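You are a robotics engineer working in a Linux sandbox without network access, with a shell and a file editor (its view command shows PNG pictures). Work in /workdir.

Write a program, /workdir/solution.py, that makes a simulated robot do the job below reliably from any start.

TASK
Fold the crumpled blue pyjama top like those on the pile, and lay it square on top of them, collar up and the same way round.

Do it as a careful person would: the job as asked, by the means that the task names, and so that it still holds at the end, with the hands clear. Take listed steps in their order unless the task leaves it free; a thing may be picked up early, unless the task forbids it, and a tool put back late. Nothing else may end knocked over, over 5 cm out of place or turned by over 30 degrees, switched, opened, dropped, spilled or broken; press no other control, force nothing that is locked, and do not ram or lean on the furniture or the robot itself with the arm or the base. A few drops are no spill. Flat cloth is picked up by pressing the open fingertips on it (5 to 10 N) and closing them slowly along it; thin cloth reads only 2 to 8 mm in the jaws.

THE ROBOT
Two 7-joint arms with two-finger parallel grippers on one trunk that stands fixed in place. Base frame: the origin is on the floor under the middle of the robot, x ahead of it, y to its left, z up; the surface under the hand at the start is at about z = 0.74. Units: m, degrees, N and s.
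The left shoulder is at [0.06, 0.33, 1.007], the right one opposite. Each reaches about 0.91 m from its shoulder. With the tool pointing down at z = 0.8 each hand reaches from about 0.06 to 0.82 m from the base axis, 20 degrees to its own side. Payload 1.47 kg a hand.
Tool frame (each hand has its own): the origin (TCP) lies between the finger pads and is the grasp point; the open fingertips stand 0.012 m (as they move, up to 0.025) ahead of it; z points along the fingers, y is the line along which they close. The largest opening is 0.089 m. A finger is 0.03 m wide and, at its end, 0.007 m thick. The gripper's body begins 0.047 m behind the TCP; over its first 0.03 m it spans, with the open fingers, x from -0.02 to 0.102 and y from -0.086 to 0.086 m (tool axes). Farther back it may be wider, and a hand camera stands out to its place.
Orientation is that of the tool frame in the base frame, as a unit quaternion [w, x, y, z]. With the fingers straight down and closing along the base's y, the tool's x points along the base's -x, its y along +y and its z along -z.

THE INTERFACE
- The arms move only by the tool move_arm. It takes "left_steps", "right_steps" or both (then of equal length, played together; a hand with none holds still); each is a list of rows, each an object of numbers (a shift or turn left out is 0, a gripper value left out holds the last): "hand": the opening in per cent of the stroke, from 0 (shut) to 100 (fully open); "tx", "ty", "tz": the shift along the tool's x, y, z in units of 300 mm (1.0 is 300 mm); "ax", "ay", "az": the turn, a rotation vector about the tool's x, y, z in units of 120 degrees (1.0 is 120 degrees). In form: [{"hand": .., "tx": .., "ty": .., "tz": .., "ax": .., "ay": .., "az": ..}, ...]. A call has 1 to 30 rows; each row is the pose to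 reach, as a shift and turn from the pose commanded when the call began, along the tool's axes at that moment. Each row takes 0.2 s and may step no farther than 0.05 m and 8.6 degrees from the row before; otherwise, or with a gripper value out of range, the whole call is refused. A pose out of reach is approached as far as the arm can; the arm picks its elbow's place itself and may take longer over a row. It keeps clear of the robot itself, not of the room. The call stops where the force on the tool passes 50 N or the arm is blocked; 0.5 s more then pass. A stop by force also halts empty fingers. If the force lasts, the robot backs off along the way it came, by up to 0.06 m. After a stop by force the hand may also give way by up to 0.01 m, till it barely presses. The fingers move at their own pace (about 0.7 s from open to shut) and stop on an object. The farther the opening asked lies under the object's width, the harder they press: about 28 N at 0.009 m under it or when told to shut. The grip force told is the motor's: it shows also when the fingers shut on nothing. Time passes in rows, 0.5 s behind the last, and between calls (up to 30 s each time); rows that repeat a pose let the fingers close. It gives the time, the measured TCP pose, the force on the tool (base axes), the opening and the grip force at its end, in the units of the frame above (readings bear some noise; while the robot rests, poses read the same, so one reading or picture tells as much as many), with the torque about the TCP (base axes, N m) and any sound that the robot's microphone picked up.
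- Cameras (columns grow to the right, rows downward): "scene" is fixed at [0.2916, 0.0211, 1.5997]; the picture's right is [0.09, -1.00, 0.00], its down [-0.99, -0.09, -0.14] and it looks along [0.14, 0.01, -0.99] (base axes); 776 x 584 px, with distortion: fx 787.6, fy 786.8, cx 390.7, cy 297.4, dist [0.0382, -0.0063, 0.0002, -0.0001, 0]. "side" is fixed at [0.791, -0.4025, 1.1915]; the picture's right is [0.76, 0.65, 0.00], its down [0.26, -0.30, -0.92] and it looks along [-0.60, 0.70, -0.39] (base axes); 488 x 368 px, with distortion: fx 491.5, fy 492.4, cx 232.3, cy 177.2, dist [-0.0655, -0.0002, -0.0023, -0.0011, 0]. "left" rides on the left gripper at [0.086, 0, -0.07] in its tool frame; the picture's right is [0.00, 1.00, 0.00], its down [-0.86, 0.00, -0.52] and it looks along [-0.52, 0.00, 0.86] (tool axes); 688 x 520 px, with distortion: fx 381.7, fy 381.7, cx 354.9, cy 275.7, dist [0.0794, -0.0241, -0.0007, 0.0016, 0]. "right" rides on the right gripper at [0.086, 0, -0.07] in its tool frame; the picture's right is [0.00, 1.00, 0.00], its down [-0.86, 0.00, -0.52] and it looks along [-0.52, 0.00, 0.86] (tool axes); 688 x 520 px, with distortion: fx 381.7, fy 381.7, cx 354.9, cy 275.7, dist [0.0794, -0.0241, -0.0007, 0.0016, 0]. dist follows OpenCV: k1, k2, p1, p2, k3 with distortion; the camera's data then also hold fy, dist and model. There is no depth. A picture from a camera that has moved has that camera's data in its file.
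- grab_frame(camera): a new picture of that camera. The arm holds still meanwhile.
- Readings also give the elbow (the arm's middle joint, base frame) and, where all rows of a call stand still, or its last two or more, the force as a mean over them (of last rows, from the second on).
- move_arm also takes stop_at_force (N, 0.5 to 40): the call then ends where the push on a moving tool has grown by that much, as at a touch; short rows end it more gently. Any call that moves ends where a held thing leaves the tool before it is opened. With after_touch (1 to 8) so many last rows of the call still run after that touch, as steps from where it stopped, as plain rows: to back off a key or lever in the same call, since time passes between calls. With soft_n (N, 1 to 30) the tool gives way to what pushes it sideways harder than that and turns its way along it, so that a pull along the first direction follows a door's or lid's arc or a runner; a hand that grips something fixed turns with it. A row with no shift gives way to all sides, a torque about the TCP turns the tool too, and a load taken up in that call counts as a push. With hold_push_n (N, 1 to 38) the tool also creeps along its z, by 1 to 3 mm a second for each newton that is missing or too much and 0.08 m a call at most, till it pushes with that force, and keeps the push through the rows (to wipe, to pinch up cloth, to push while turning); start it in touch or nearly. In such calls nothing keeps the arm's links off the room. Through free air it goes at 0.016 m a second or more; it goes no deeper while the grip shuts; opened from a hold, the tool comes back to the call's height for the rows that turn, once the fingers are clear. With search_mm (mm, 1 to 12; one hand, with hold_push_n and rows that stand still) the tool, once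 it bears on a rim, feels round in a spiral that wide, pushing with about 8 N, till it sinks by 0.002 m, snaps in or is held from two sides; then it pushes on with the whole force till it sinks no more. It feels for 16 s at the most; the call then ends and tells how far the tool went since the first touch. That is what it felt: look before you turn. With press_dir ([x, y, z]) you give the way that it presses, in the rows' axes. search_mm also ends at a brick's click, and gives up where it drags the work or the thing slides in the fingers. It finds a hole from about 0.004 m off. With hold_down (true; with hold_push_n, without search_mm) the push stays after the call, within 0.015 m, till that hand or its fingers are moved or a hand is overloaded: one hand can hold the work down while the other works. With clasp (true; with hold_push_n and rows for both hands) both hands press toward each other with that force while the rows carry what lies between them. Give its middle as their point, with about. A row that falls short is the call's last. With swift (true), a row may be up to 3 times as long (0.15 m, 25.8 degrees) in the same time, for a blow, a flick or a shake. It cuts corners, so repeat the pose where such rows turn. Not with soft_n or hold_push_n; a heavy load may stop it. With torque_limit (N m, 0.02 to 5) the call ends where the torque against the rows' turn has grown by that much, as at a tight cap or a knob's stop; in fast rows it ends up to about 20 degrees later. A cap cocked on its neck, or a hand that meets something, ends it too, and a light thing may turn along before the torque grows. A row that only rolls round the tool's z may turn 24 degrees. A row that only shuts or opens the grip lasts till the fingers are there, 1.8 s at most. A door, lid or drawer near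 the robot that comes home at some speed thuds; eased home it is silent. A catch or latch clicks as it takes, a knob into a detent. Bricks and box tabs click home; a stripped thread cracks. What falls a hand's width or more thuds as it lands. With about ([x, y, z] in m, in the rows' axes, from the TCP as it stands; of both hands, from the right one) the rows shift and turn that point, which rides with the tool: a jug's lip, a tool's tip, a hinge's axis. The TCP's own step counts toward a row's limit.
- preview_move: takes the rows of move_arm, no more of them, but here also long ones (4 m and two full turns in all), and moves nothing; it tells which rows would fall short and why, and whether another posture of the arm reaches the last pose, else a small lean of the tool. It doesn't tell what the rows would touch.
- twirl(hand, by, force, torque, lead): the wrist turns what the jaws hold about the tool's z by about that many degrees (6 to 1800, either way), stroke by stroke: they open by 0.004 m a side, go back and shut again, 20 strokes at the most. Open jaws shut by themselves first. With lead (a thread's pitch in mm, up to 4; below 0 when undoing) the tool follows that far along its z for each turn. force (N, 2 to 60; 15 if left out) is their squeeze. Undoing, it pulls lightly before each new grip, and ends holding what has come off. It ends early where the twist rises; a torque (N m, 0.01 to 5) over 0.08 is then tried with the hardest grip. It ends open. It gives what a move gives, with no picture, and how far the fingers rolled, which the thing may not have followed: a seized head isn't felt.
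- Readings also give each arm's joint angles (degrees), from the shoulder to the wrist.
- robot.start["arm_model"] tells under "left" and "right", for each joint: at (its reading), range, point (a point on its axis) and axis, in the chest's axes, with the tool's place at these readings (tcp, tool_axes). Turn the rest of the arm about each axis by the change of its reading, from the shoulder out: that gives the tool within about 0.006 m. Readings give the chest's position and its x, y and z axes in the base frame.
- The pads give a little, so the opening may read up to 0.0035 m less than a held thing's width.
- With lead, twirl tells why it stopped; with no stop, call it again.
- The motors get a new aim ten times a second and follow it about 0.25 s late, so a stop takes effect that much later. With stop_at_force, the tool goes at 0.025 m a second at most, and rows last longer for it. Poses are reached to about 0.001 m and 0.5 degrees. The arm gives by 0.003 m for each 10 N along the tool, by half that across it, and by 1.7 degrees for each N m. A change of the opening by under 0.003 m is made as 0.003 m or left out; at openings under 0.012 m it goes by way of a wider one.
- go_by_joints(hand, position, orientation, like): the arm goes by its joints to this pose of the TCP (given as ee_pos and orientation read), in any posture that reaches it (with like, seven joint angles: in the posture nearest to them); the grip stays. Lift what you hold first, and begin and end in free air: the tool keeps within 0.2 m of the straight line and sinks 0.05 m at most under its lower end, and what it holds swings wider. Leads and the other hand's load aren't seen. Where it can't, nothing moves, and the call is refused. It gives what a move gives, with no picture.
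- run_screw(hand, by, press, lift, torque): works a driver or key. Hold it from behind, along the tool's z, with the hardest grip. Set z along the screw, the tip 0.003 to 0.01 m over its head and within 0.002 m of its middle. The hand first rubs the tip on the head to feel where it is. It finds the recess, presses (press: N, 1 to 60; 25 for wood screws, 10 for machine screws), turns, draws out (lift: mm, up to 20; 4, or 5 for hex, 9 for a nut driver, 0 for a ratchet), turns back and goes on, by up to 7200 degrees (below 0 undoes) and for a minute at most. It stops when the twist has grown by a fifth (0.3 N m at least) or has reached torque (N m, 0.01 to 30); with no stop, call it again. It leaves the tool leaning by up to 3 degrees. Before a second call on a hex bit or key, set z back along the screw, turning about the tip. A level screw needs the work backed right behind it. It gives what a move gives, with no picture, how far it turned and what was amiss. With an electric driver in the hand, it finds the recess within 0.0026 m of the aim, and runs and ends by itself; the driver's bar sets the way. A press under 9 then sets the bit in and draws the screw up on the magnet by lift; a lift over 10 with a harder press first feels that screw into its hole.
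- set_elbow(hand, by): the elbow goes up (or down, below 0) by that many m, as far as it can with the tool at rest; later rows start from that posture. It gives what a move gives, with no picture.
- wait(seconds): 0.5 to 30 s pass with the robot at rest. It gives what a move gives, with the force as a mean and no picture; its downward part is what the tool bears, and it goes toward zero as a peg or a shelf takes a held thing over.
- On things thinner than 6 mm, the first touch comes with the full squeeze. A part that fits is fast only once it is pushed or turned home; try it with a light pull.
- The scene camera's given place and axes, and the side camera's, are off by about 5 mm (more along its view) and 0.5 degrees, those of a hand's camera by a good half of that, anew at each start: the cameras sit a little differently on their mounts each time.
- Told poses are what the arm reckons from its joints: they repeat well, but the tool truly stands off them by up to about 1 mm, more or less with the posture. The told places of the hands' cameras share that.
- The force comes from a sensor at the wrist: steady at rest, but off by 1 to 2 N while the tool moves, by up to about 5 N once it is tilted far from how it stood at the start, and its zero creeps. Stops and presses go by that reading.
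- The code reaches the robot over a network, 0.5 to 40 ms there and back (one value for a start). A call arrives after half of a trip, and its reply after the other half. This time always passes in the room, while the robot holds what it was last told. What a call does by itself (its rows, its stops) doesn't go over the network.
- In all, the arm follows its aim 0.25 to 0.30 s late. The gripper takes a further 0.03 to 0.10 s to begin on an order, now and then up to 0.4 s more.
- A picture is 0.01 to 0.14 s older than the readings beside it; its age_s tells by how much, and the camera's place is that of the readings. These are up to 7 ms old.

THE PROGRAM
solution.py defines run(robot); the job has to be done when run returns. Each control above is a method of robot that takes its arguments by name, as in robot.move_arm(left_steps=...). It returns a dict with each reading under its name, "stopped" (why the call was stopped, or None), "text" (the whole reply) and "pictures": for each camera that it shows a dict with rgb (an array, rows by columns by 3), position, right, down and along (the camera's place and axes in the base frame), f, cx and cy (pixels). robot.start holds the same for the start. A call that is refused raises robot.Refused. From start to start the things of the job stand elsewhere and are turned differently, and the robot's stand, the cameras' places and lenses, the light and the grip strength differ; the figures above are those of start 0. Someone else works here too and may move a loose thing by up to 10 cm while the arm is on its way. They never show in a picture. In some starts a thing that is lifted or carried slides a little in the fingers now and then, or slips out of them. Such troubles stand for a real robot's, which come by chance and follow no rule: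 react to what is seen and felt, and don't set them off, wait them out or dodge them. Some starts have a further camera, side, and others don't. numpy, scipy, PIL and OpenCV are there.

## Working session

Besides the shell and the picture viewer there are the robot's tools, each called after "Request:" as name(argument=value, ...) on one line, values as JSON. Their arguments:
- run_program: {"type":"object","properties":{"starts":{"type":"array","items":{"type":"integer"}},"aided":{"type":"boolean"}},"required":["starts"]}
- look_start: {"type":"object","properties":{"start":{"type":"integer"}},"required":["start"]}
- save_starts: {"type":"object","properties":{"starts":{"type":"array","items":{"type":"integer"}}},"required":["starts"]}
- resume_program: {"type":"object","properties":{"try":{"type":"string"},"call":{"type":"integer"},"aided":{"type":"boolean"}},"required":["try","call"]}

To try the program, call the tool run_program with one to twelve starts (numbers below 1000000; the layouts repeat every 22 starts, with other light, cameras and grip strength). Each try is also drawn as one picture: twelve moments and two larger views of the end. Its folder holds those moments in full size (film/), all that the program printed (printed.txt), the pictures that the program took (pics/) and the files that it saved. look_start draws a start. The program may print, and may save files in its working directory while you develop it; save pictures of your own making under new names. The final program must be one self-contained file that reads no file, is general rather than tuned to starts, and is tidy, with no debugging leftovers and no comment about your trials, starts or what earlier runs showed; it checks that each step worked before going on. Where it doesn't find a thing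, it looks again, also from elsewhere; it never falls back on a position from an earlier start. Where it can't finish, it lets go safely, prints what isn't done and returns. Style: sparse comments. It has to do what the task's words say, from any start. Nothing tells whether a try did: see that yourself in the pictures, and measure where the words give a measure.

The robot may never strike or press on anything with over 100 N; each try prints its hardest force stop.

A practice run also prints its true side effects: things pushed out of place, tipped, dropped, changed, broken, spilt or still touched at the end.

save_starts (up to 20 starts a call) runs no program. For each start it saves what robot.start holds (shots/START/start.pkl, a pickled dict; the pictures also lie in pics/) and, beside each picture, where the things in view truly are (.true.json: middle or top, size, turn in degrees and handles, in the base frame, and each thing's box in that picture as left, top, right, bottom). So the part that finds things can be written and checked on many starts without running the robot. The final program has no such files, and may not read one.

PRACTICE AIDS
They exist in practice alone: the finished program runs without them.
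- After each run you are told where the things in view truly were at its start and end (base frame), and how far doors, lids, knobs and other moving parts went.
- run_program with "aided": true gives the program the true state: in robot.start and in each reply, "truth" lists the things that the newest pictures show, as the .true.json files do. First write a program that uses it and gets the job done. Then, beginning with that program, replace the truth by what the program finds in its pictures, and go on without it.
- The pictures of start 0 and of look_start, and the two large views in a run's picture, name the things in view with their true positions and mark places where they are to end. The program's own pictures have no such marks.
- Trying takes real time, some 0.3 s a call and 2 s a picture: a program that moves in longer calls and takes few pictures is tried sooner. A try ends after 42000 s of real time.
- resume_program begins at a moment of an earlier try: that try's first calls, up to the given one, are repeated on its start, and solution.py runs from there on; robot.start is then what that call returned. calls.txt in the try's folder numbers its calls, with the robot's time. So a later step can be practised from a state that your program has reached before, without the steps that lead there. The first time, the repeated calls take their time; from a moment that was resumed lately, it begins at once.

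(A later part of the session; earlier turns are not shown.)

```bash
cd /workdir && cat src/a_head.py src/b_arms.py
```

```text
"""Spread a crumpled top, fold it like those on the pile and lay it on them.

A hand pose is [x, y, z, yaw, lean_x, lean_y]: the place of the shut fingertips,
the heading of the camera's side, and the way the fingers lean (degrees).
"""
import collections
import itertools
import math

import cv2
import numpy as np
from scipy import ndimage, stats
from scipy.spatial.transform import Rotation

HANDS = ('left', 'right')
SIDE = {'left': 1, 'right': -1}
TIP = 0.025
STROKE = 0.089
TABLE_HEIGHT = 0.74


class Trouble(Exception):
    """A step failed; the job goes on from a new look."""


class GiveUp(Exception):
    """The job can't be finished."""


def unit(v):
    v = np.asarray(v, float)
    return v / np.maximum(np.linalg.norm(v, axis=-1, keepdims=True), 1e-9)


def length(v):
    return np.linalg.norm(v, axis=-1)


def across(v):
    return np.stack([-v[..., 1], v[..., 0]], -1)


def heading(v):
    return np.degrees(np.arctan2(v[..., 1], v[..., 0]))


def way(degrees):
    return np.stack([np.cos(np.radians(degrees)), np.sin(np.radians(degrees))], -1)


def dot(a, b):
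    return (a * b).sum(-1)


def turned(points, degrees):
    u = way(degrees)
    return points[..., :1] * u + points[..., 1:] * across(u)


def excess(value, scale):
    return (np.maximum(value, 0) / scale) ** 2


def wrap(degrees, period=360):
    return (degrees + period / 2) % period - period / 2


# ---------------------------------------------------------------- arms

UPPER_ARM, FOREARM, WRIST_OFFSET, HAND_LENGTH = 0.298, 0.351, 0.076, 0.272
HAND_BALLS = np.array([[0, 0, -0.025, 0.028], [0, 0.035, -0.09, 0.04], [0, -0.035, -0.09, 0.04],
                       [-0.01, 0, -0.135, 0.06], [0.095, 0, -0.11, 0.028], [0, 0, -0.2, 0.05],
                       [0, 0, -0.27, 0.058]])
ARM_RADII = np.r_[HAND_BALLS[:, 3], 0.072, 0.055, 0.055, 0.06, 0.072]
YAW_RANGE = 150


def tool_axes(poses):
    poses = np.atleast_2d(poses)
    lean = Rotation.from_rotvec(np.c_[poses[:, 5], -poses[:, 4], np.zeros(len(poses))], degrees=True)
    return (lean * Rotation.from_euler('z', poses[:, 3:4], degrees=True)).as_matrix() * [1, -1, -1]


def lean_axis(poses):
    angle = np.radians(length(poses[:, 4:]))[:, None]
    return np.c_[unit(poses[:, 4:]) * np.sin(angle), -np.cos(angle)]


def shifted(pose, xy=(0.0, 0.0), z=0.0):
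    return pose + np.r_[xy, z, 0, 0, 0]


def tip_retreat(gap):
    return 0.013 * (gap / STROKE) ** 2


def overhang(pose, gap):
    """How far the lowest corner of the fingers lies under the pose's point."""
    rise = abs(tool_axes(pose)[0, 2])
    return rise @ [0.015, gap / 2 + 0.007, -tip_retreat(gap)]


class Arms:
    """Reach, clearance and motion of the two arms."""

    def __init__(self, robot):
        self.robot = robot
        self.state = dict(robot.start)
        self.shoulder = {'left': np.array([0.06, 0.33, 1.007]), 'right': np.array([0.06, -0.33, 1.007])}

    def bearing(self, hand, points):
        return heading(np.asarray(points)[..., :2] - self.shoulder[hand][:2])

    def pose(self, hand):
        w, x, y, z = self.state[hand + '_orientation']
        axes = Rotation.from_quat([x, y, z, w]).as_matrix()
        tip = np.array(self.state[hand + '_ee_pos']) + TIP * axes[:, 2]
        lean = unit(axes[:2, 2]) * math.degrees(math.acos(min(1.0, -axes[2, 2])))
        yaw = heading((tool_axes(np.r_[tip, 0, lean])[0].T @ axes)[:2, 0] * [1, -1])
        wound = self.bearing(hand, tip) + SIDE[hand] * self.state[hand + '_joint angles'][6]
        return np.r_[tip, wound + wrap(yaw - wound), lean]

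    def gap(self, hand):
        return self.state[hand + '_finger_gap']

    def force(self, hand):
        return np.array(self.state[hand + '_ft_force'])

    def wrist(self, hand, poses):
        axis = lean_axis(poses)
        flange = poses[:, :3] - HAND_LENGTH * axis
        out = unit((flange - self.shoulder[hand]) * [1, 1, 0])
        return flange - WRIST_OFFSET * unit(out - dot(out, axis)[:, None] * axis)

    def extension(self, hand, poses):
        """The wrist's distance from the shoulder, and how far out it stands."""
        chord = self.wrist(hand, poses) - self.shoulder[hand]
        return length(chord), dot(chord[:, :2], way(self.bearing(hand, poses)))

    def reaches(self, hand, poses):
        poses = np.atleast_2d(poses)
        span, out = self.extension(hand, poses)
        return (span < 0.638) & (out > 0.15) & (abs(poses[:, 3] - self.bearing(hand, poses)) < YAW_RANGE)

    def strain(self, hand, points, z):
        """A rough cost of having the hand at the points."""
        radius = length(points - self.shoulder[hand][:2])
        most = np.interp(z, [0.74, 1.0, 1.2, 1.3], [0.85, 0.88, 0.84, 0.78])
        return (excess(radius - most + 0.16, 0.1) + excess(0.34 - radius, 0.06)
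                + 50 * ((radius > most) | (points[..., 0] < 0.22)))

    def pair_strain(self, left, right, z):
        """A rough cost of having both hands at the points, each beside the other's arm."""
        cost = self.strain('left', left, z) + self.strain('right', right, z)
        for hand, own, other in (('left', left, right), ('right', right, left)):
            arm, apart = unit(own - self.shoulder[hand][:2]), other - own
            beside = np.where(dot(apart, arm) > 0, length(apart), -SIDE[hand] * dot(apart, across(arm)))
            cost = cost + excess(np.minimum(0.25, length(apart)) - beside, 0.05)
        return cost

    def leaned(self, hand, poses):
        """The poses, leaning outward or inward as far as the arm's reach needs."""
        poses = np.array(np.atleast_2d(poses), float)
        outward = way(self.bearing(hand, poses))
        for _ in range(50):
            span, out = self.extension(hand, poses)
            far = (span > 0.63) & (length(poses[:, 4:]) < np.where(poses[:, 2] > 0.9, 70, 52))
            near = (out < 0.18) & (dot(poses[:, 4:], outward) > -25)
            if not (far | near).any():
                break
            poses[:, 4:] += 1.5 * outward * (far * 1.0 - near)[:, None]
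        return poses

    def balls(self, hand, poses):
        poses = np.atleast_2d(poses)
        wrist = self.wrist(hand, poses)
        chord = wrist - self.shoulder[hand]
        span = np.clip(length(chord), 0.1, UPPER_ARM + FOREARM - 1e-3)[:, None]
        chord = unit(chord)
        along = (UPPER_ARM ** 2 - FOREARM ** 2 + span ** 2) / (2 * span)
        up = unit([0, 0, 1] - chord[:, 2:] * chord)
        elbow = self.shoulder[hand] + along * chord + np.sqrt(np.maximum(UPPER_ARM ** 2 - along ** 2, 0)) * up
        forearm = wrist[:, None] + np.linspace(0, 1, 5)[:, None] * (elbow - wrist)[:, None]
        tool = poses[:, None, :3] + np.einsum('nij,kj->nki', tool_axes(poses), HAND_BALLS[:, :3])
        return np.concatenate([tool, forearm], 1)

    def clearance(self, poses):
        """The least room between the arms; a hand without poses stays where it is."""
        a, b = (self.balls(h, poses[h] if h in poses else self.pose(h)) for h in HANDS)
        return (length(a[:, :, None] - b[:, None]) - ARM_RADII[:, None] - ARM_RADII).min()

    def trace(self, keys, begin=None, step=0.045):
        """Poses, row by row, along the straight legs between the key poses."""
        keys = {h: np.vstack([begin[h] if begin else self.pose(h), k]) for h, k in keys.items()}
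        count = min(len(k) for k in keys.values())
        ticks = np.linspace(0, count - 1, 16 * (count - 1) + 1)
        fine = {h: self.leaned(h, np.c_[[np.interp(ticks, range(count), c) for c in k.T]].T)
                for h, k in keys.items()}
        effort = np.zeros(len(ticks) - 1)
        for h, poses in fine.items():
            extra = poses - np.c_[[np.interp(ticks, range(count), c) for c in keys[h].T]].T
            poses -= extra[0] * np.maximum(0, 1 - ticks)[:, None]
            change = np.diff(poses, axis=0)
            turn = np.hypot(change[:, 3], length(change[:, 4:]))
            effort = np.maximum(effort, np.maximum(length(change[:, :3]) / step, turn / 7.5))
        spent = np.r_[0, np.cumsum(effort + 1e-6)]
        marks = np.concatenate([np.linspace(a, b, max(1, math.ceil(b - a - 0.05)) + 1)[1:]
                                for a, b in zip(spent[:-1:16], spent[16::16])])
        return {h: np.c_[[np.interp(marks, spent, c) for c in poses.T]].T for h, poses in fine.items()}

    def feasible(self, rows, idle=None):
        return (all(self.reaches(h, poses).all() for h, poses in rows.items())
                and self.clearance({**(idle or {}), **rows}) > 0.012)

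    def play(self, rows, gaps=None, **options):
        """Send poses row by row, with one opening or one for each row."""
        count = len(next(iter(rows.values())))
        for first in range(0, count, 30):
            steps = {}
            for hand, poses in rows.items():
                now = self.pose(hand)
                axes = tool_axes(now)[0]
                part = np.array(poses[first:first + 30])
                aims = tool_axes(part)
                shifts = (part[:, :3] - TIP * aims[:, :, 2] - now[:3] + TIP * axes[:, 2]) @ axes
                turns = Rotation.from_matrix(axes.T @ aims).as_rotvec(degrees=True)
                values, last = np.c_[shifts / 0.3, turns / 120], np.zeros(6)
                for row in values:
                    change = row - last
                    last += change / max(1, length(change[:3]) * 0.3 / 0.049, length(change[3:]) * 120 / 8.4)
                    row[:] = last
                steps[hand + '_steps'] = [dict(zip(('tx', 'ty', 'tz', 'ax', 'ay', 'az'), row))
                                          for row in values.tolist()]
                if gaps is not None:
                    for row, gap in zip(steps[hand + '_steps'], np.broadcast_to(gaps, count)[first:]):
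                        row['hand'] = min(100.0, 100 * float(gap) / STROKE)
            self.state = self.robot.move_arm(**steps, **options)
            if self.state['stopped'] and 'stop_at_force' not in options:
                raise Trouble(self.state['stopped'])

    def move(self, keys, gaps=None, step=0.045, **options):
        self.play(self.trace(keys, step=step), gaps, **options)

    def travel(self, goals, gaps=None):
        """Move through free air: together, else in turn, if need be by way of the parking places."""
        least = min(0.012, self.clearance({}) - 0.003)
        parked = {h: [self.parked(h)] for h in HANDS}
        above = {h: [shifted(keys[0], z=0.12), *keys] for h, keys in goals.items()}
        for ahead, goal in itertools.product(([], [parked], *([{h: parked[h]}] for h in HANDS)), (goals, above)):
            for order in ([goal], *([{h: goal[h]} for h in hands] for hands in itertools.permutations(goal))):
                at, moves = {h: self.pose(h) for h in HANDS}, []
                for keys in ahead + order:
                    moves.append(self.trace(keys, at))
                    if self.clearance({**at, **moves[-1]}) <= least:
                        break
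                    at.update({h: rows[-1] for h, rows in moves[-1].items()})
                else:
                    for rows in moves:
                        self.play(rows, gaps)
                    return
        raise Trouble('the arms are in each other\'s way')

    def parked(self, hand):
        return np.array([0.4, SIDE[hand] * 0.38, 1.15, 0, 10, 0])

    def unwind(self, hand, pose):
        """Go to the pose with the elbow up and the wrist far from its limits."""
        pose = self.leaned(hand, pose)[0]
        axes = tool_axes(pose)[0]
        x, y, z, w = Rotation.from_matrix(axes).as_quat().tolist()
        bearing = float(self.bearing(hand, pose))
        like = [-SIDE[hand] * bearing, -10, 0, 95, 0, 65, SIDE[hand] * float(pose[3] - bearing)]
        try:
            self.state = self.robot.go_by_joints(hand=hand, position=(pose[:3] - TIP * axes[:, 2]).tolist(),
                                                 orientation=[w, x, y, z], like=like)
        except self.robot.Refused:
            self.travel({hand: [pose]})

    def elbow_astray(self, hand):
        return length(self.balls(hand, self.pose(hand))[0, -1] - self.state[hand + '_elbow']) > 0.09

    def grip_choices(self, hand, point, closing, care, later):
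        """Poses for a pinch at the point with their costs, cheapest first.

        The jaws should close along `closing`; `later` is where the hand goes next and how far it turns.
        """
        bearing = self.bearing(hand, point)
        yaws = heading(closing) + 90 + np.arange(-450, 450, 15.0)
        yaws = yaws[abs(yaws - bearing) < YAW_RANGE - 8]
        yaw, pitch = (g.ravel() for g in np.meshgrid(yaws, np.arange(-35, 51, 5.0)))
        poses = np.c_[np.tile(point, (len(yaw), 1)), yaw, way(yaw) * pitch[:, None]]
        twist = abs(yaw + later[1] - self.bearing(hand, later[0]))
        cost = (care * (wrap(yaw - heading(closing) - 90, 180) / 30) ** 2 + (pitch / 28) ** 2
                + 0.4 * ((yaw - bearing) / 90) ** 2 + 0.4 * (twist / 90) ** 2 + excess(twist - YAW_RANGE + 10, 15))
        good = self.reaches(hand, poses) & self.reaches(hand, shifted(poses, z=0.05))
        order = np.argsort(cost[good])
        return poses[good][order], cost[good][order]

    def grips(self, choices, limit=6):
        """The cheapest unlike sets of pinch poses, with their costs, that keep the hands apart."""
        if not all(len(cost) for _, cost in choices.values()):
            return []
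        if len(choices) == 1:
            (hand, (poses, cost)), = choices.items()
            ranked = ((c, {hand: p}) for p, c in zip(poses, cost))
        else:
            ranked = self.grip_pairs(*choices['left'], *choices['right'])
        found = []
        for cost, poses in ranked:
            if all(max(abs(poses[h][3:] - other[h][3:]).max() for h in poses) > 19 for _, other in found):
                found.append((cost, poses))
                if len(found) == limit:
                    break
        return found

    def grip_pairs(self, left, left_cost, right, right_cost):
        a, b = self.balls('left', left[:120]), self.balls('right', right[:120])
        total = left_cost[:120, None] + right_cost[:120]
        order = np.argsort(total, axis=None)
        for batch in np.array_split(order, max(1, len(order) // 500)):
            i, j = np.unravel_index(batch, total.shape)
            room = (length(a[i][:, :, None] - b[j][:, None]) - ARM_RADII[:, None] - ARM_RADII).min((1, 2))
            for k in np.flatnonzero(room > 0.02):
                yield total[i[k], j[k]], {'left': left[i[k]], 'right': right[j[k]]}
```

```bash
cd /workdir && cat src/c_sight.py src/d_shirt.py src/e_eyes.py
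```

```text
# ---------------------------------------------------------------- pictures

CELL = 0.002
MAP_X, MAP_Y = np.arange(0.1, 1.15, CELL), np.arange(-1.1, 1.1, CELL)
HAND_CAMERA = np.array([0.086, 0.0, -0.07 - TIP])


def to_cells(points):
    """Base x, y -> column, row of the table map."""
    return (np.asarray(points)[..., ::-1] - [MAP_Y[0], MAP_X[0]]) / CELL


def from_cells(cells):
    return (np.asarray(cells, float) * CELL + [MAP_Y[0], MAP_X[0]])[..., ::-1]


def sample(layer, points, order=1):
    cells = to_cells(points)
    return ndimage.map_coordinates(layer, [cells[..., 1], cells[..., 0]], order=order, mode='nearest')


def project(picture, points):
    offset = (points - picture['position']).astype(np.float32)
    depth = np.maximum(offset @ picture['along'].astype(np.float32), 1e-3)
    x, y = (offset @ picture[k].astype(np.float32) / depth for k in ('right', 'down'))
    k1, k2, p1, p2, k3 = map(float, picture.get('dist', np.zeros(5)))
    r2 = np.minimum(x * x + y * y, 2.0)
    gain = 1 + r2 * (k1 + r2 * (k2 + r2 * k3))
    u = picture['cx'] + picture['f'] * (x * gain + 2 * p1 * x * y + p2 * (r2 + 2 * x * x))
    v = picture['cy'] + picture.get('fy', picture['f']) * (y * gain + p1 * (r2 + 2 * y * y) + 2 * p2 * x * y)
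    return u.astype(np.float32), v.astype(np.float32)


def unproject(picture, pixels, z):
    lens = np.array([[picture['f'], 0, picture['cx']], [0, picture.get('fy', picture['f']), picture['cy']], [0, 0, 1]])
    flat = cv2.undistortPoints(np.asarray(pixels, float).reshape(-1, 1, 2), lens,
                               np.asarray(picture.get('dist', np.zeros(5)), float))[:, 0]
    rays = picture['along'] + flat[:, :1] * picture['right'] + flat[:, 1:] * picture['down']
    return (picture['position'] + rays * (z - picture['position'][2]) / rays[:, 2:])[:, :2]


def past_fingers(picture):
    """The pixels of a hand camera's picture that the open fingers leave free."""
    rows, columns = picture['rgb'].shape[:2]
    free = np.zeros((rows, columns), np.uint8)
    free[5:-3, 3:-3] = 1
    for side in (1, -1):
        edge = np.array([[0.32, 0.135], [0.255, 0.33], [0.34, 0.8], [1.2, 0.8], [0.52, 0.135]]) * [side, 1]
        cv2.fillPoly(free, [np.int32(edge * picture['f'] + [picture['cx'], picture['cy']])], 0)
    return free


def blueness(rgb):
    r, g, b = cv2.split(cv2.GaussianBlur(rgb.astype(np.float32), (0, 0), 0.8))
    return np.clip(0.5 + (b - 0.8 * r - 0.2 * g - 3) / (b + r + 14) * 4 - 0.1, 0, 1)


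def greenness(rgb):
    r, g, b = cv2.split(cv2.GaussianBlur(rgb.astype(np.float32), (0, 0), 0.8))
    return np.clip(0.5 + (g - np.maximum(r, b) - 2) / (g + 14) * 6, 0, 1)


def plain(rgb):
    """One where the picture shows a warm, even surface."""
    soft = np.log(cv2.GaussianBlur(rgb.astype(np.float32), (0, 0), 1.5) + 12)
    slope = np.hypot(cv2.Sobel(soft, -1, 1, 0), cv2.Sobel(soft, -1, 0, 1)).max(2) / 8
    return ((slope < 0.011) & (soft[..., 0] > soft[..., 2])).astype(np.float32)


class Map:
    """Hand camera pictures laid on a level plane."""

    def __init__(self, pictures, z):
        self.pictures = pictures
        plane = np.stack([*np.meshgrid(MAP_X, MAP_Y, indexing='ij'), np.full((len(MAP_X), len(MAP_Y)), z)], -1)
        self.lookups, self.weights = [], []
        for picture in pictures:
            lookup = project(picture, plane)
            steep = (picture['position'][2] - z) / length(plane - picture['position'])
            self.lookups.append(lookup)
            self.weights.append(cv2.remap(past_fingers(picture), *lookup, cv2.INTER_NEAREST) * steep ** 12)
        self.seen = sum(self.weights) > 0

    def layers(self, measure):
        return [cv2.remap(measure(p['rgb']), *lookup, cv2.INTER_LINEAR)
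                for p, lookup in zip(self.pictures, self.lookups)]

    def layer(self, measure):
        return sum(w * part for w, part in zip(self.weights, self.layers(measure))) / (sum(self.weights) + 1e-12)


def grown(mask, by):
    """The mask widened by so many metres, or shrunk if below zero."""
    size = 2 * round(abs(by) / CELL) + 1
    disc = cv2.getStructuringElement(cv2.MORPH_ELLIPSE, (size, size))
    return (cv2.dilate if by > 0 else cv2.erode)(mask.astype(np.uint8), disc) > 0


def largest(mask):
    labels, count = ndimage.label(mask)
    return labels == 1 + np.argmax(np.bincount(labels.ravel())[1:]) if count else mask


def solid(mask):
    return ndimage.binary_fill_holes(largest(grown(grown(grown(mask, -0.002), 0.006), -0.004)))


def resample(loop, spacing):
    loop = np.vstack([loop, loop[:1]])
    run = np.r_[0, np.cumsum(length(np.diff(loop, axis=0)))]
    marks = np.arange(0, run[-1], spacing)
    return np.c_[np.interp(marks, run, loop[:, 0]), np.interp(marks, run, loop[:, 1])]


def signed_distance(mask):
    mask = mask.astype(np.uint8)
    outside, inside = (cv2.distanceTransform(m, cv2.DIST_L2, 5) for m in (1 - mask, mask))
    return np.where(mask, 0.5 - inside, outside - 0.5) * CELL


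class Blob:
    """A silhouette on the map; cloth that hangs over the table's brink is not part of it."""

    def __init__(self, mask, brink):
        self.mask, self.brink = mask, brink
        self.area = mask.sum() * CELL ** 2
        self.centre = from_cells(np.argwhere(mask).mean(0)[::-1])
        self.distance = signed_distance(mask)
        contour = max(cv2.findContours(mask.astype(np.uint8), cv2.RETR_EXTERNAL, cv2.CHAIN_APPROX_NONE)[0], key=len)
        smooth = ndimage.gaussian_filter1d(from_cells(contour[:, 0]), 1.0, axis=0, mode='wrap')
        self.outline = resample(smooth, 0.003)

    def tips(self, arm=9):
        """Convex corners of the outline as (point, inward direction, angle), sharpest first."""
        before, after = (unit(np.roll(self.outline, k, 0) - self.outline) for k in (arm, -arm))
        inward = unit(before + after)
        angle = np.degrees(np.arccos(np.clip((before * after).sum(1), -1, 1)))
        angle[sample(self.distance, self.outline + 0.008 * inward) > 0] = 180
        sharpest = (angle == ndimage.minimum_filter1d(angle, 13, mode='wrap')) & (angle < 145)
        return sorted(((self.outline[i], inward[i], angle[i]) for i in np.flatnonzero(sharpest)), key=lambda t: t[2])

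    def ends(self):
        """The two points of the outline that lie farthest apart."""
        apart = length(self.outline[:, None] - self.outline)
        return self.outline[list(np.unravel_index(np.argmax(apart), apart.shape))]

    def inward(self, point, reach=0.05):
        cloth = from_cells(np.argwhere(self.mask)[:, ::-1])
        return unit(cloth[length(cloth - point) < reach].mean(0) - point)

    def corner(self, guess, inward, within=0.045):
        """The outermost point of the outline near a guess."""
        away = length(self.outline - guess)
        near = away < max(within, away.min() + 0.015)
        return self.outline[near][np.argmin((self.outline[near] - guess) @ inward + 0.25 * away[near])]

    def edge(self, origin, outward, span):
        """The straight line along the outline's side beyond a stretch through the origin: middle and normal."""
        along = across(outward)
        marks = np.linspace(-span / 2, span / 2, 25)
        rays = origin + marks[:, None, None] * along + np.arange(0, 0.35, 0.001)[:, None] * outward
        inside = sample(self.distance, rays) < 0
        reach = (inside * np.arange(inside.shape[1])).max(1) * 0.001
        slope, middle = stats.theilslopes(reach, marks, method='joint')[:2]
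        return origin + middle * outward, unit(outward - slope * along)


class Box:
    """The rectangle of a folded top; its axis points to the collar."""

    def __init__(self, blob, axis):
        self.centre = blob.centre
        for _ in range(2):
            (left, left_way), (right, right_way) = (blob.edge(self.centre, s * across(axis), 0.12) for s in (1, -1))
            axis = unit(across(right_way - left_way))
            self.centre = (left + right) / 2
        self.axis, self.width = axis, (left - right) @ across(axis)
        along = (blob.outline - self.centre) @ axis
        foot = (blob.edge(self.centre, -axis, 0.12)[0] - self.centre) @ axis
        self.length = along.max() - foot
        self.centre = self.centre + axis * (along.max() + foot) / 2
        self.fill = blob.area / (self.width * self.length)
        self.spill = (abs(self.own(blob.outline)) - [self.length / 2, self.width / 2]).max()

    def own(self, points):
        return turned(points - self.centre, -heading(self.axis))

    def place(self, along, aside=0.0):
        return self.centre + along * self.axis + aside * across(self.axis)


def collar_way(blob):
    """The way to a folded top's collar: the end of its long axis that has the emptier corners."""
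    corners = cv2.boxPoints(cv2.minAreaRect(blob.outline.astype(np.float32)))
    axis = unit(max(np.diff(corners[:3], axis=0), key=length))
    empty = sample(blob.distance, corners) * np.sign((corners - blob.centre) @ axis)
    return axis * np.sign(empty.sum())


# ---------------------------------------------------------------- the top's pattern

HALF_PATTERN = np.array([[0, -0.215], [0.155, -0.215], [0.159, 0.044], [0.199, 0.038], [0.245, 0.12],
                         [0.14, 0.18], [0.055, 0.215], [0, 0.203]])
PATTERN = np.vstack([HALF_PATTERN, HALF_PATTERN[-2:0:-1] * [-1, 1]])
PATTERN_RIM = resample(PATTERN, 0.025)
SPOTS = {(name, side): (HALF_PATTERN[corner] * [side, 1], unit(np.multiply(inward, [side, 1])))
         for side in (1, -1)
         for name, corner, inward in (('hem', 1, (-1, 1)), ('cuff', 4, (-1, -0.15)), ('shoulder', 5, (-0.4, -1)))}
UNFOLDED = 1.0


def pattern_layer():
    mask = np.zeros((501, 501), np.uint8)
    cv2.fillPoly(mask, [np.int32(np.round((PATTERN / CELL + 250) * 16))], 1, shift=4)
    return signed_distance(mask)


PATTERN_DISTANCE = pattern_layer()


def pattern_distance(points):
    cells = points / CELL + 250
    return ndimage.map_coordinates(PATTERN_DISTANCE, [cells[..., 1], cells[..., 0]], order=1, mode='nearest')


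def mirrored(points, normal, offset):
    return points - 2 * (dot(points, normal) - offset)[..., None] * normal


def folded(points, normal, offset):
    return points - 2 * np.maximum(dot(points, normal) - offset, 0)[..., None] * normal


def misfits(guesses, blob, outline):
    """For rows of x, y, turn, heading and offset of a crease: how far pattern and silhouette stand apart."""
    place, turn = guesses[:, None, :2], guesses[:, 2:3]
    normal, offset = way(guesses[:, 3:4]), guesses[:, 4:5]
    rim = place + turned(folded(PATTERN_RIM, normal, offset), turn)
    hanging = np.maximum(blob.brink + 0.006 - rim[..., 0], 0)
    rim[..., 0] += hanging
    outside = np.maximum(sample(blob.distance, rim), 0) + 0.03 * hanging
    points = turned(outline - place, -turn)
    layers = np.minimum(pattern_distance(points), pattern_distance(mirrored(points, normal, offset)))
    apart = np.maximum(layers, dot(points, normal) - offset)
    return np.c_[outside, np.where(outline[:, 0] < blob.brink + 0.008, np.maximum(apart, 0), apart)]


class Fit:
    """The pattern, flat or folded once, laid over a silhouette."""

    def __init__(self, blob, guesses):
        outline = resample(blob.outline, 0.018)
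        steps = np.array([0.002, 0.002, 0.6, 0.6, 0.002])

        def loss(errors):
            return np.log1p((errors / 0.008) ** 2).mean(1)

        guesses = np.array(guesses, float)
        guesses = guesses[np.argsort(loss(misfits(guesses, blob, outline[::2])))[:30]]
        for _ in range(20):
            errors = misfits(guesses, blob, outline)
            slopes = np.stack([misfits(guesses + s, blob, outline) - errors for s in np.diag(steps)], -1)
            weighted = (slopes / (1 + (errors[..., None] / 0.008) ** 2)).transpose(0, 2, 1)
            guesses -= np.linalg.solve(weighted @ slopes + 1e-6 * np.eye(5), weighted @ errors[..., None])[..., 0] * steps
        errors = misfits(guesses, blob, outline)
        best = np.argmin(loss(errors))
        x, y, self.turn, crease, self.offset = guesses[best]
        self.centre, self.normal = np.array([x, y]), way(crease)
        self.error = loss(errors)[best]
        self.worst = abs(errors[best]).max()

    @classmethod
    def flat(cls, blob):
        return cls(blob, [[*blob.centre, turn, 0, UNFOLDED] for turn in range(0, 360, 15)])

    @classmethod
    def creased(cls, blob):
        grid = np.stack(np.meshgrid(*[np.arange(-0.25, 0.25, 0.015)] * 2), -1).reshape(-1, 2)
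        cloth = grid[pattern_distance(grid) < 0]
        guesses = []
        for crease, offset in itertools.product(range(-90, 270, 15), np.arange(0, 0.2, 0.03)):
            normal = way(crease)
            points = folded(cloth, normal, offset)
            twice = pattern_distance(mirrored(cloth, normal, offset)) < 0
            middle = np.average(points, 0, 1 / (1 + twice))
            guesses += [[*(blob.centre - turned(middle, turn)), turn, crease, offset] for turn in range(0, 360, 15)]
        return cls(blob, guesses)

    def place(self, points):
        return self.centre + turned(folded(np.asarray(points, float), self.normal, self.offset), self.turn)

    def over(self, point):
        """Whether the point lies in the part that is turned over."""
        return point @ self.normal > self.offset

    def bare(self, point):
        """Whether the point can be pinched without the other part."""
        return (abs(point @ self.normal - self.offset) < 0.04
                or pattern_distance(mirrored(point, self.normal, self.offset)[None])[0] > 0.015)


# ---------------------------------------------------------------- looking and feeling

class Bench:
    """What is known of the table and the pile."""

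    def __init__(self, robot, arms):
        self.robot, self.arms = robot, arms
        self.height = TABLE_HEIGHT
        self.pile_height = TABLE_HEIGHT + 0.04
        self.edge = 0.0
        self.pile = self.pile_mask = self.middle = self.surface = None
        self.roomy = self.clear = None

    def viewpoint(self, hand, target, aside, height=0.6):
        """The pose from which the hand's camera sees the target above the fingers."""
        shoulder = self.arms.shoulder[hand]
        y = np.clip(target[1] + aside, shoulder[1] - 0.4, shoulder[1] + 0.4)
        x = np.clip(target[0] - height / 5, 0.43, 0.56 + (0.6 - height) / 2)
        pose = np.array([x, y, self.height + height, 0, 19 + math.degrees(math.atan2(target[0] - x, height)), 0])
        pose[:3] -= tool_axes(pose)[0] @ HAND_CAMERA
        return pose

    def shoot(self, poses):
        for hand, pose in poses.items():
            if self.arms.elbow_astray(hand) or abs(self.arms.state[hand + '_joint angles'][6]) > 165:
                self.arms.unwind(hand, self.arms.parked(hand))
        self.arms.travel({hand: [pose] for hand, pose in poses.items()}, STROKE)
        return [self.robot.grab_frame(camera=hand)['pictures'][hand] for hand in poses]

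    def overview(self, target, spread=0.135):
        poses = {h: self.viewpoint(h, target, SIDE[h] * spread) for h in HANDS}
        return self.shoot(poses)

    def silhouette(self, pictures, measure, z):
        """The largest patch of a colour, and a place at its rim that no picture shows."""
        view = Map(pictures, z)
        mask = solid((view.layer(measure) > 0.5) & (MAP_X > self.edge)[:, None])
        if mask.sum() * CELL ** 2 < 0.008:
            return view, None, None
        hidden = np.argwhere(grown(mask, 0.006) & ~view.seen)
        return view, Blob(mask, self.edge), from_cells(hidden[len(hidden) // 2][::-1]) if len(hidden) else None

    def find(self, pictures, measure, z, name):
        """Look from further places till the patch is seen whole."""
        pictures = list(pictures)
        sweep = [(x, y) for y in (0.0, -0.45, 0.45) for x in (0.4, 0.75)]
        for tries in range(len(sweep) + 3):
            view, blob, hidden = self.silhouette(pictures, measure, z)
            if blob and (hidden is None or tries >= 3 + 6 - len(sweep)):
                return view, blob
            if not blob and not sweep:
                break
            pictures += self.overview(hidden if blob else sweep.pop(0))
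        raise GiveUp(f'the {name} was not found')

    def survey(self):
        y = np.mean([self.arms.pose(h)[1] for h in HANDS])
        for hand in HANDS:
            self.arms.unwind(hand, self.viewpoint(hand, (0.72, y), SIDE[hand] * 0.2))
        pictures = self.overview((0.72, y), 0.2) + self.overview((0.32, y), 0.2)
        view, heap = self.find(pictures, blueness, self.height + 0.01, 'blue top')
        view, green = self.find(view.pictures, greenness, self.pile_height, 'pile')
        view = Map(view.pictures, self.height)
        known = grown(heap.mask, 0.035) | grown(green.mask, 0.045)
        even = grown(grown(view.layer(plain) > 0.5, 0.002), -0.002)
        patches = ndimage.label(grown(even & ~known, -0.01))[0]
        touching = np.bincount(patches[grown(known, 0.02)])
        touching[0] = 0
        table = grown(np.isin(patches, np.flatnonzero(touching > 0.2 * touching.max())), 0.01)
        columns = table[:, table.any(0) & ~grown(known, 0.01).any(0)]
        self.edge = np.median(MAP_X[columns.argmax(0)]) - 0.005
        self.surface = grown(grown(table | known | (MAP_X < self.edge + 0.02)[:, None], 0.014), -0.014)
        self.roomy = signed_distance(self.surface)
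        self.note_pile(green.mask)
        self.middle = heap.centre
        self.feel_heights(heap, green.centre)
        self.measure_pile(green.centre)

    def note_pile(self, mask):
        self.pile_mask = mask
        self.clear = signed_distance(self.surface & ~grown(mask, 0.02))

    def nearest_hand(self, point):
        return min(HANDS, key=lambda h: length(point - self.arms.shoulder[h][:2]))

    def alone(self, hand):
        """Get the other hand out of the way."""
        other, = set(HANDS) - {hand}
        self.arms.travel({other: [self.arms.parked(other)]})

    def touch(self, point, top):
        """The height of the surface at a point, felt from above."""
        hand = self.nearest_hand(point)
        self.alone(hand)
        pose = self.arms.leaned(hand, np.r_[point, top, self.arms.bearing(hand, point), 0, 0])[0]
        self.arms.travel({hand: [shifted(pose, z=0.08), pose]}, 0.0)
        self.arms.play({hand: [shifted(pose, z=-d) for d in np.arange(0.003, 0.09, 0.003)]}, stop_at_force=2)
        felt, touched = self.arms.pose(hand), self.arms.state['stopped']
        self.arms.move({hand: [shifted(felt, z=0.12)]}, STROKE)
        if not touched:
            raise GiveUp('the surface was not felt')
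        return felt[2] - overhang(felt, 0.0)

    def feel_heights(self, heap, pile):
        ring = heap.centre + way(np.arange(0, 360, 15)) * (length(heap.outline - heap.centre).max() + 0.05)
        ring = ring[(sample(self.clear, ring) < -0.04) & (ring[:, 0] > self.edge + 0.05)]
        if len(ring):
            spot = min(ring, key=lambda p: self.arms.strain(self.nearest_hand(p), p, self.height))
            self.height = self.touch(spot, self.height + 0.03)
        self.pile_height = self.touch(pile, self.height + 0.085)

    def close_views(self, point, z):
        hand = self.nearest_hand(point)
        self.alone(hand)
        return [self.shoot({hand: self.viewpoint(hand, point, aside, 0.42 + z - self.height)})[0]
                for aside in (0.11, -0.11)]

    def measure_pile(self, near):
        view, green = self.find(self.close_views(near, self.pile_height), greenness, self.pile_height, 'pile')
        self.pile = Box(green, collar_way(green))
        self.note_pile(green.mask)

    def look(self, thickness=0.006):
        """The blue top's silhouette."""
        target = (np.clip(self.middle[0], self.edge + 0.22, self.edge + 0.3), self.middle[1])
        view, blob = self.find(self.overview(target), blueness, self.height + thickness, 'blue top')
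        self.middle = blob.centre
        green = solid(Map(view.pictures, self.pile_height).layer(greenness) > 0.5)
        if green.sum() > 0.8 * self.pile_mask.sum():
            self.note_pile(green)
        return blob
```

```bash
cd /workdir && cat src/f_hands.py
```

```text
# ---------------------------------------------------------------- handling cloth

OPENING = 0.034
PRESS = 7.5
LAY_RUN = 0.07

Plan = collections.namedtuple('Plan', 'cost spots poses keys ends centre flipped')


class Spot:
    """A place to pinch: between the fingers, with the way into the cloth."""

    def __init__(self, point, inward, closing=None):
        self.point, self.inward = np.asarray(point, float), inward
        self.closing = inward if closing is None else closing

    def shut(self, pose):
        """The pose after a pinch in which the inner finger has stayed in its place."""
        jaws = across(way(pose[3]))
        return shifted(pose, jaws * np.clip(1.4 * jaws @ self.inward, -1, 1) * OPENING / 2)


class Hands:
    """Pinching, laying and folding."""

    def __init__(self, arms, bench):
        self.arms, self.bench = arms, bench
        self.holding = set()

    def idle(self, busy):
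        return {h: self.arms.parked(h) for h in HANDS if h not in busy}

    def feasible(self, poses, keys):
        """Whether the hands can come down on the poses and then follow the keys."""
        over = {h: shifted(p, z=0.11) for h, p in poses.items()}
        return self.arms.feasible(self.arms.trace({h: [p, *keys[h]] for h, p in poses.items()}, over), self.idle(poses))

    def holds(self, hand):
        return self.arms.gap(hand) > 0.001

    def check_hold(self):
        if not all(self.holds(h) for h in self.holding):
            raise Trouble('the cloth is not in the fingers')

    def pinch(self, spots, poses, floor, thickness):
        arms = self.arms
        resting = {h: shifted(p, z=floor + thickness + overhang(p, OPENING) - p[2]) for h, p in poses.items()}
        for hand in set(HANDS) - set(poses):
            arms.travel({hand: [arms.parked(hand)]})
        arms.travel({h: [shifted(p, z=0.1)] for h, p in resting.items()}, OPENING)
        arms.move({h: [shifted(p, z=0.05)] for h, p in resting.items()})
        zero = {h: arms.force(h)[2] for h in poses}
        arms.move({h: [shifted(p, z=0.008), p] for h, p in resting.items()})
        for _ in range(9):
            push = {h: arms.force(h)[2] - zero[h] for h in poses}
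            if all(5.2 <= p <= 10 for p in push.values()):
                break
            arms.play({h: [shifted(arms.pose(h), z=-0.0035 if p < 0.8 else (p - PRESS) * 0.00038)]
                       for h, p in push.items()})
        share = np.array([0.25, 0.5, 0.75, 1, 1])
        gaps = OPENING * (1 - share)
        rows = {}
        for hand in poses:
            pose = arms.pose(hand)
            rows[hand] = pose + share[:, None] * (spots[hand].shut(pose) - pose)
            rows[hand][:, 2] += [overhang(pose, gap) - overhang(pose, OPENING) for gap in gaps]
        self.holding = set(poses)
        arms.play(rows, gaps)
        self.check_hold()

    def release(self):
        arms = self.arms
        hands, self.holding = self.holding, set()
        arms.play({h: [arms.pose(h)] * 2 + [shifted(arms.pose(h), z=z) for z in (0.015, 0.05, 0.09)] for h in hands},
                  [0.03, 0.045, 0.045, 0.045, 0.045])

    def set_down(self):
        """After a failed step: bring what is still held down on the free table and let go."""
        arms, bench = self.arms, self.bench
        for hand in [h for h in self.holding if not self.holds(h)]:
            self.holding.remove(hand)
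            arms.move({hand: [shifted(arms.pose(hand), z=0.06)]}, STROKE)
            arms.travel({hand: [arms.parked(hand)]})
        if not self.holding:
            return
        poses = {h: arms.pose(h) for h in self.holding}
        middle = np.mean([p[:3] for p in poses.values()], 0)
        if middle[2] > bench.pile_height + 0.06:
            over = [bench.edge + 0.2, bench.middle[1]] - middle[:2]
            arms.move({h: [shifted(p, over), shifted(p, over, bench.height + 0.07 - middle[2])]
                       for h, p in poses.items()})
        self.release()

    def route(self, picks, ends, drag, depth, floor, spread=None):
        """Key poses from the pinch up to a free hang, from where the cloth is drawn out along `drag`."""
        tops = {}
        for hand, end in ends.items():
            tops[hand] = shifted(end, -drag * (depth + LAY_RUN), floor + depth + 0.035 - end[2])
            tops[hand][4:] = way(self.arms.bearing(hand, tops[hand])) * np.clip((tops[hand][2] - 0.98) * 120, 0, 40)
        before, after = (np.mean([p[:2] for p in poses.values()], 0) for poses in (picks, tops))
        keys = {}
        for hand, pick in picks.items():
            a, b = pick[:2] - before, tops[hand][:2] - after
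            wide = length(b) if spread is None else min(spread / 2, length(b))
            keys[hand] = []
            for share, rise in ((0.03, 0.2), (0.25, 0.65), (0.6, 0.95), (1, 1)):
                key = pick + share * (tops[hand] - pick)
                key[:2] = (before + share * (after - before) + (length(a) + share * (wide - length(a)))
                           * way(heading(a) + share * wrap(heading(b) - heading(a))))
                key[2] = pick[2] + rise * (tops[hand][2] - pick[2])
                keys[hand].append(key)
        return keys

    def plan_move(self, spots, places, turn, drag, depth, floor, care=0.3, spread=None):
        """Pinch poses and paths that lay the spots at the places: (cost, poses, keys, ends), or None."""
        arms = self.arms
        choices = {h: arms.grip_choices(h, np.r_[s.point, self.bench.height + 0.01], s.closing, care, (places[h], turn))
                   for h, s in spots.items()}
        for cost, poses in arms.grips(choices):
            picks = {h: spots[h].shut(p) for h, p in poses.items()}
            ends = {}
            for hand, pick in picks.items():
                limits = arms.bearing(hand, places[hand]) + np.array([-1, 1]) * (YAW_RANGE - 12)
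                end = arms.leaned(hand, np.r_[places[hand], floor + 0.02, np.clip(pick[3] + turn, *limits), 0, 0])[0]
                ends[hand] = shifted(end, z=overhang(end, 0.045) - 0.006)
            keys = self.route(picks, ends, drag, depth, floor, spread)
            if self.feasible(picks, {h: keys[h] + [ends[h], shifted(ends[h], z=0.09)] for h in keys}):
                return cost, poses, keys, ends
        return None

    def plan_lay(self, spots, own, shape, mirrors, later, spread=None):
        """The best way to hang the cloth from the spots and draw it out on the table.

        `own` are the spots and `shape` the outline in the cloth's own axes; `later` rates a placement.
        """
        arms, bench = self.arms, self.bench
        own, middle = np.array(own), shape.mean(0)
        outward = unit(own[0] - middle) if len(own) == 1 else unit(across(own[1] - own[0]))
        outward = outward * np.sign((own[0] - middle) @ outward)
        depth = ((own[0] - shape) @ outward).max()
        x, y, turn, mirror = (g.ravel() for g in np.meshgrid(
            np.arange(bench.edge + 0.08, 0.8, 0.015), np.arange(-0.4, 0.45, 0.025), np.arange(0, 360, 15), mirrors))
        keep = sample(bench.clear, np.c_[x, y]) < -0.08
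        centre, turn, mirror = np.c_[x, y][keep], turn[keep], mirror[keep]

        def place(points):
            points = (np.atleast_2d(points) - middle)[:, None] * np.c_[mirror, np.ones(len(mirror))]
            return centre + turned(points, turn)

        rim, ends, drag = place(np.vstack([shape, resample(shape, 0.07)])), place(own), place(middle + outward)[0] - centre
        tops = ends - drag * (depth + LAY_RUN)
        cost = (later(place) + excess(sample(bench.clear, rim) + 0.01, 0.015).max(0)
                + excess(sample(bench.roomy, ends) + 0.1, 0.02).max(0) + (wrap(heading(drag), 90) / 80) ** 2
                + excess(bench.edge + 0.02 - rim[..., 0], 0.04).max(0)
                + 50 * ((ends[..., 0] < bench.edge + 0.015) | (sample(bench.clear, ends) > -0.015)).any(0))
        options = []
        for hands in itertools.permutations(HANDS, len(own)):
            if len(own) == 1:
                twist = np.zeros(len(cost))
                strain = (arms.strain(hands[0], ends[0], bench.height) + arms.strain(hands[0], spots[0].point, bench.height)
                          + 0.5 * arms.strain(hands[0], tops[0], bench.height + depth)
                          + excess(bench.edge + 0.05 - tops[0][:, 0], 0.03))
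            else:
                a, b = (hands.index(h) for h in HANDS)
                twist = wrap(heading(ends[a] - ends[b]) - heading(spots[a].point - spots[b].point))
                strain = (arms.pair_strain(spots[a].point, spots[b].point, bench.height) + (twist / 100) ** 4
                          + arms.pair_strain(ends[a], ends[b], bench.height)
                          + 0.5 * arms.pair_strain(tops[a], tops[b], bench.height + depth))
            options += [((cost + strain)[k], hands, k, twist[k]) for k in np.argsort(cost + strain)[:400]]
        tried = []
        for total, hands, k, twist in sorted(options):
            if total > 45 or len(tried) == 12:
                break
            if any(hands == h and length(ends[:, k] - ends[:, j]).max() < 0.05 for h, j in tried):
                continue
            tried.append((hands, k))
            taken = dict(zip(hands, spots))
            plan = self.plan_move(taken, dict(zip(hands, ends[:, k])), twist, drag[k], depth, bench.height, spread=spread)
            if plan:
                return Plan(total + 0.5 * plan[0], taken, *plan[1:], centre[k], mirror[k] < 0)
        return None

    def stretch(self, ends):
        """Draw the hands apart till the cloth between them is taut; the ends are brought to that width."""
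        arms = self.arms
        line = unit(ends['left'][:2] - ends['right'][:2])
        widest = length(ends['left'][:2] - ends['right'][:2]) + 0.04

        def pull():
            return (arms.force('right') - arms.force('left'))[:2] @ line / 2

        def width():
            return length(arms.pose('left')[:2] - arms.pose('right')[:2])

        slack = min(pull(), 0.5)
        while width() < widest and pull() - slack < 1.2:
            arms.move({h: [shifted(arms.pose(h), SIDE[h] * line * 0.0125)] for h in HANDS})
            self.check_hold()
        spare = widest - 0.04 - width() + min(0.02, (pull() - slack) * 0.006)
        return {h: shifted(ends[h], -SIDE[h] * line * spare / 2) for h in HANDS}

    def lay(self, plan, floor=None, thickness=0.006, stretch=False):
        arms = self.arms
        self.pinch(plan.spots, plan.poses, floor or self.bench.height, thickness)
        arms.move(plan.keys)
        self.check_hold()
        ends = self.stretch(plan.ends) if stretch else plan.ends
        arms.move({h: [end] for h, end in ends.items()})
        self.check_hold()
        self.bench.middle = plan.centre
        self.release()

    def plan_fold(self, spots, origin, normal, thickness):
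        """Pinch poses and arcs that turn the flap on the normal's side over the line through the origin."""
        arms, floor = self.arms, self.bench.height
        angles = np.radians(np.arange(30, 181, 30))
        best = None
        for hands in itertools.permutations(HANDS, len(spots)):
            taken = dict(zip(hands, spots))
            goals = {h: mirrored(s.point, normal, origin @ normal) for h, s in taken.items()}
            choices = {h: arms.grip_choices(h, np.r_[s.point, floor + 0.01], s.closing, 0.6, (goals[h], 0))
                       for h, s in taken.items()}
            for cost, poses in arms.grips(choices, 10):
                picks, keys = {h: taken[h].shut(p) for h, p in poses.items()}, {}
                for hand, pick in picks.items():
                    radius = (pick[:2] - origin) @ normal - 0.015 * abs(way(pick[3]) @ normal)
                    keys[hand] = [shifted(pick, -normal * radius * (1 - math.cos(a)),
                                          0.75 * radius * math.sin(a) + (thickness + 0.008) * a / math.pi)
                                  for a in angles]
                    end = arms.leaned(hand, keys[hand][-1])[0]
                    keys[hand][-1] = shifted(end, z=overhang(end, 0.045) - 0.01)
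                if self.feasible(picks, {h: k + [shifted(k[-1], z=0.09)] for h, k in keys.items()}):
                    if best is None or cost < best.cost:
                        best = Plan(cost, taken, poses, keys, None, None, False)
                    break
        return best

    def fold(self, plan, thickness):
        self.pinch(plan.spots, plan.poses, self.bench.height, thickness)
        self.arms.move(plan.keys, step=0.035)
        self.check_hold()
        self.release()
```

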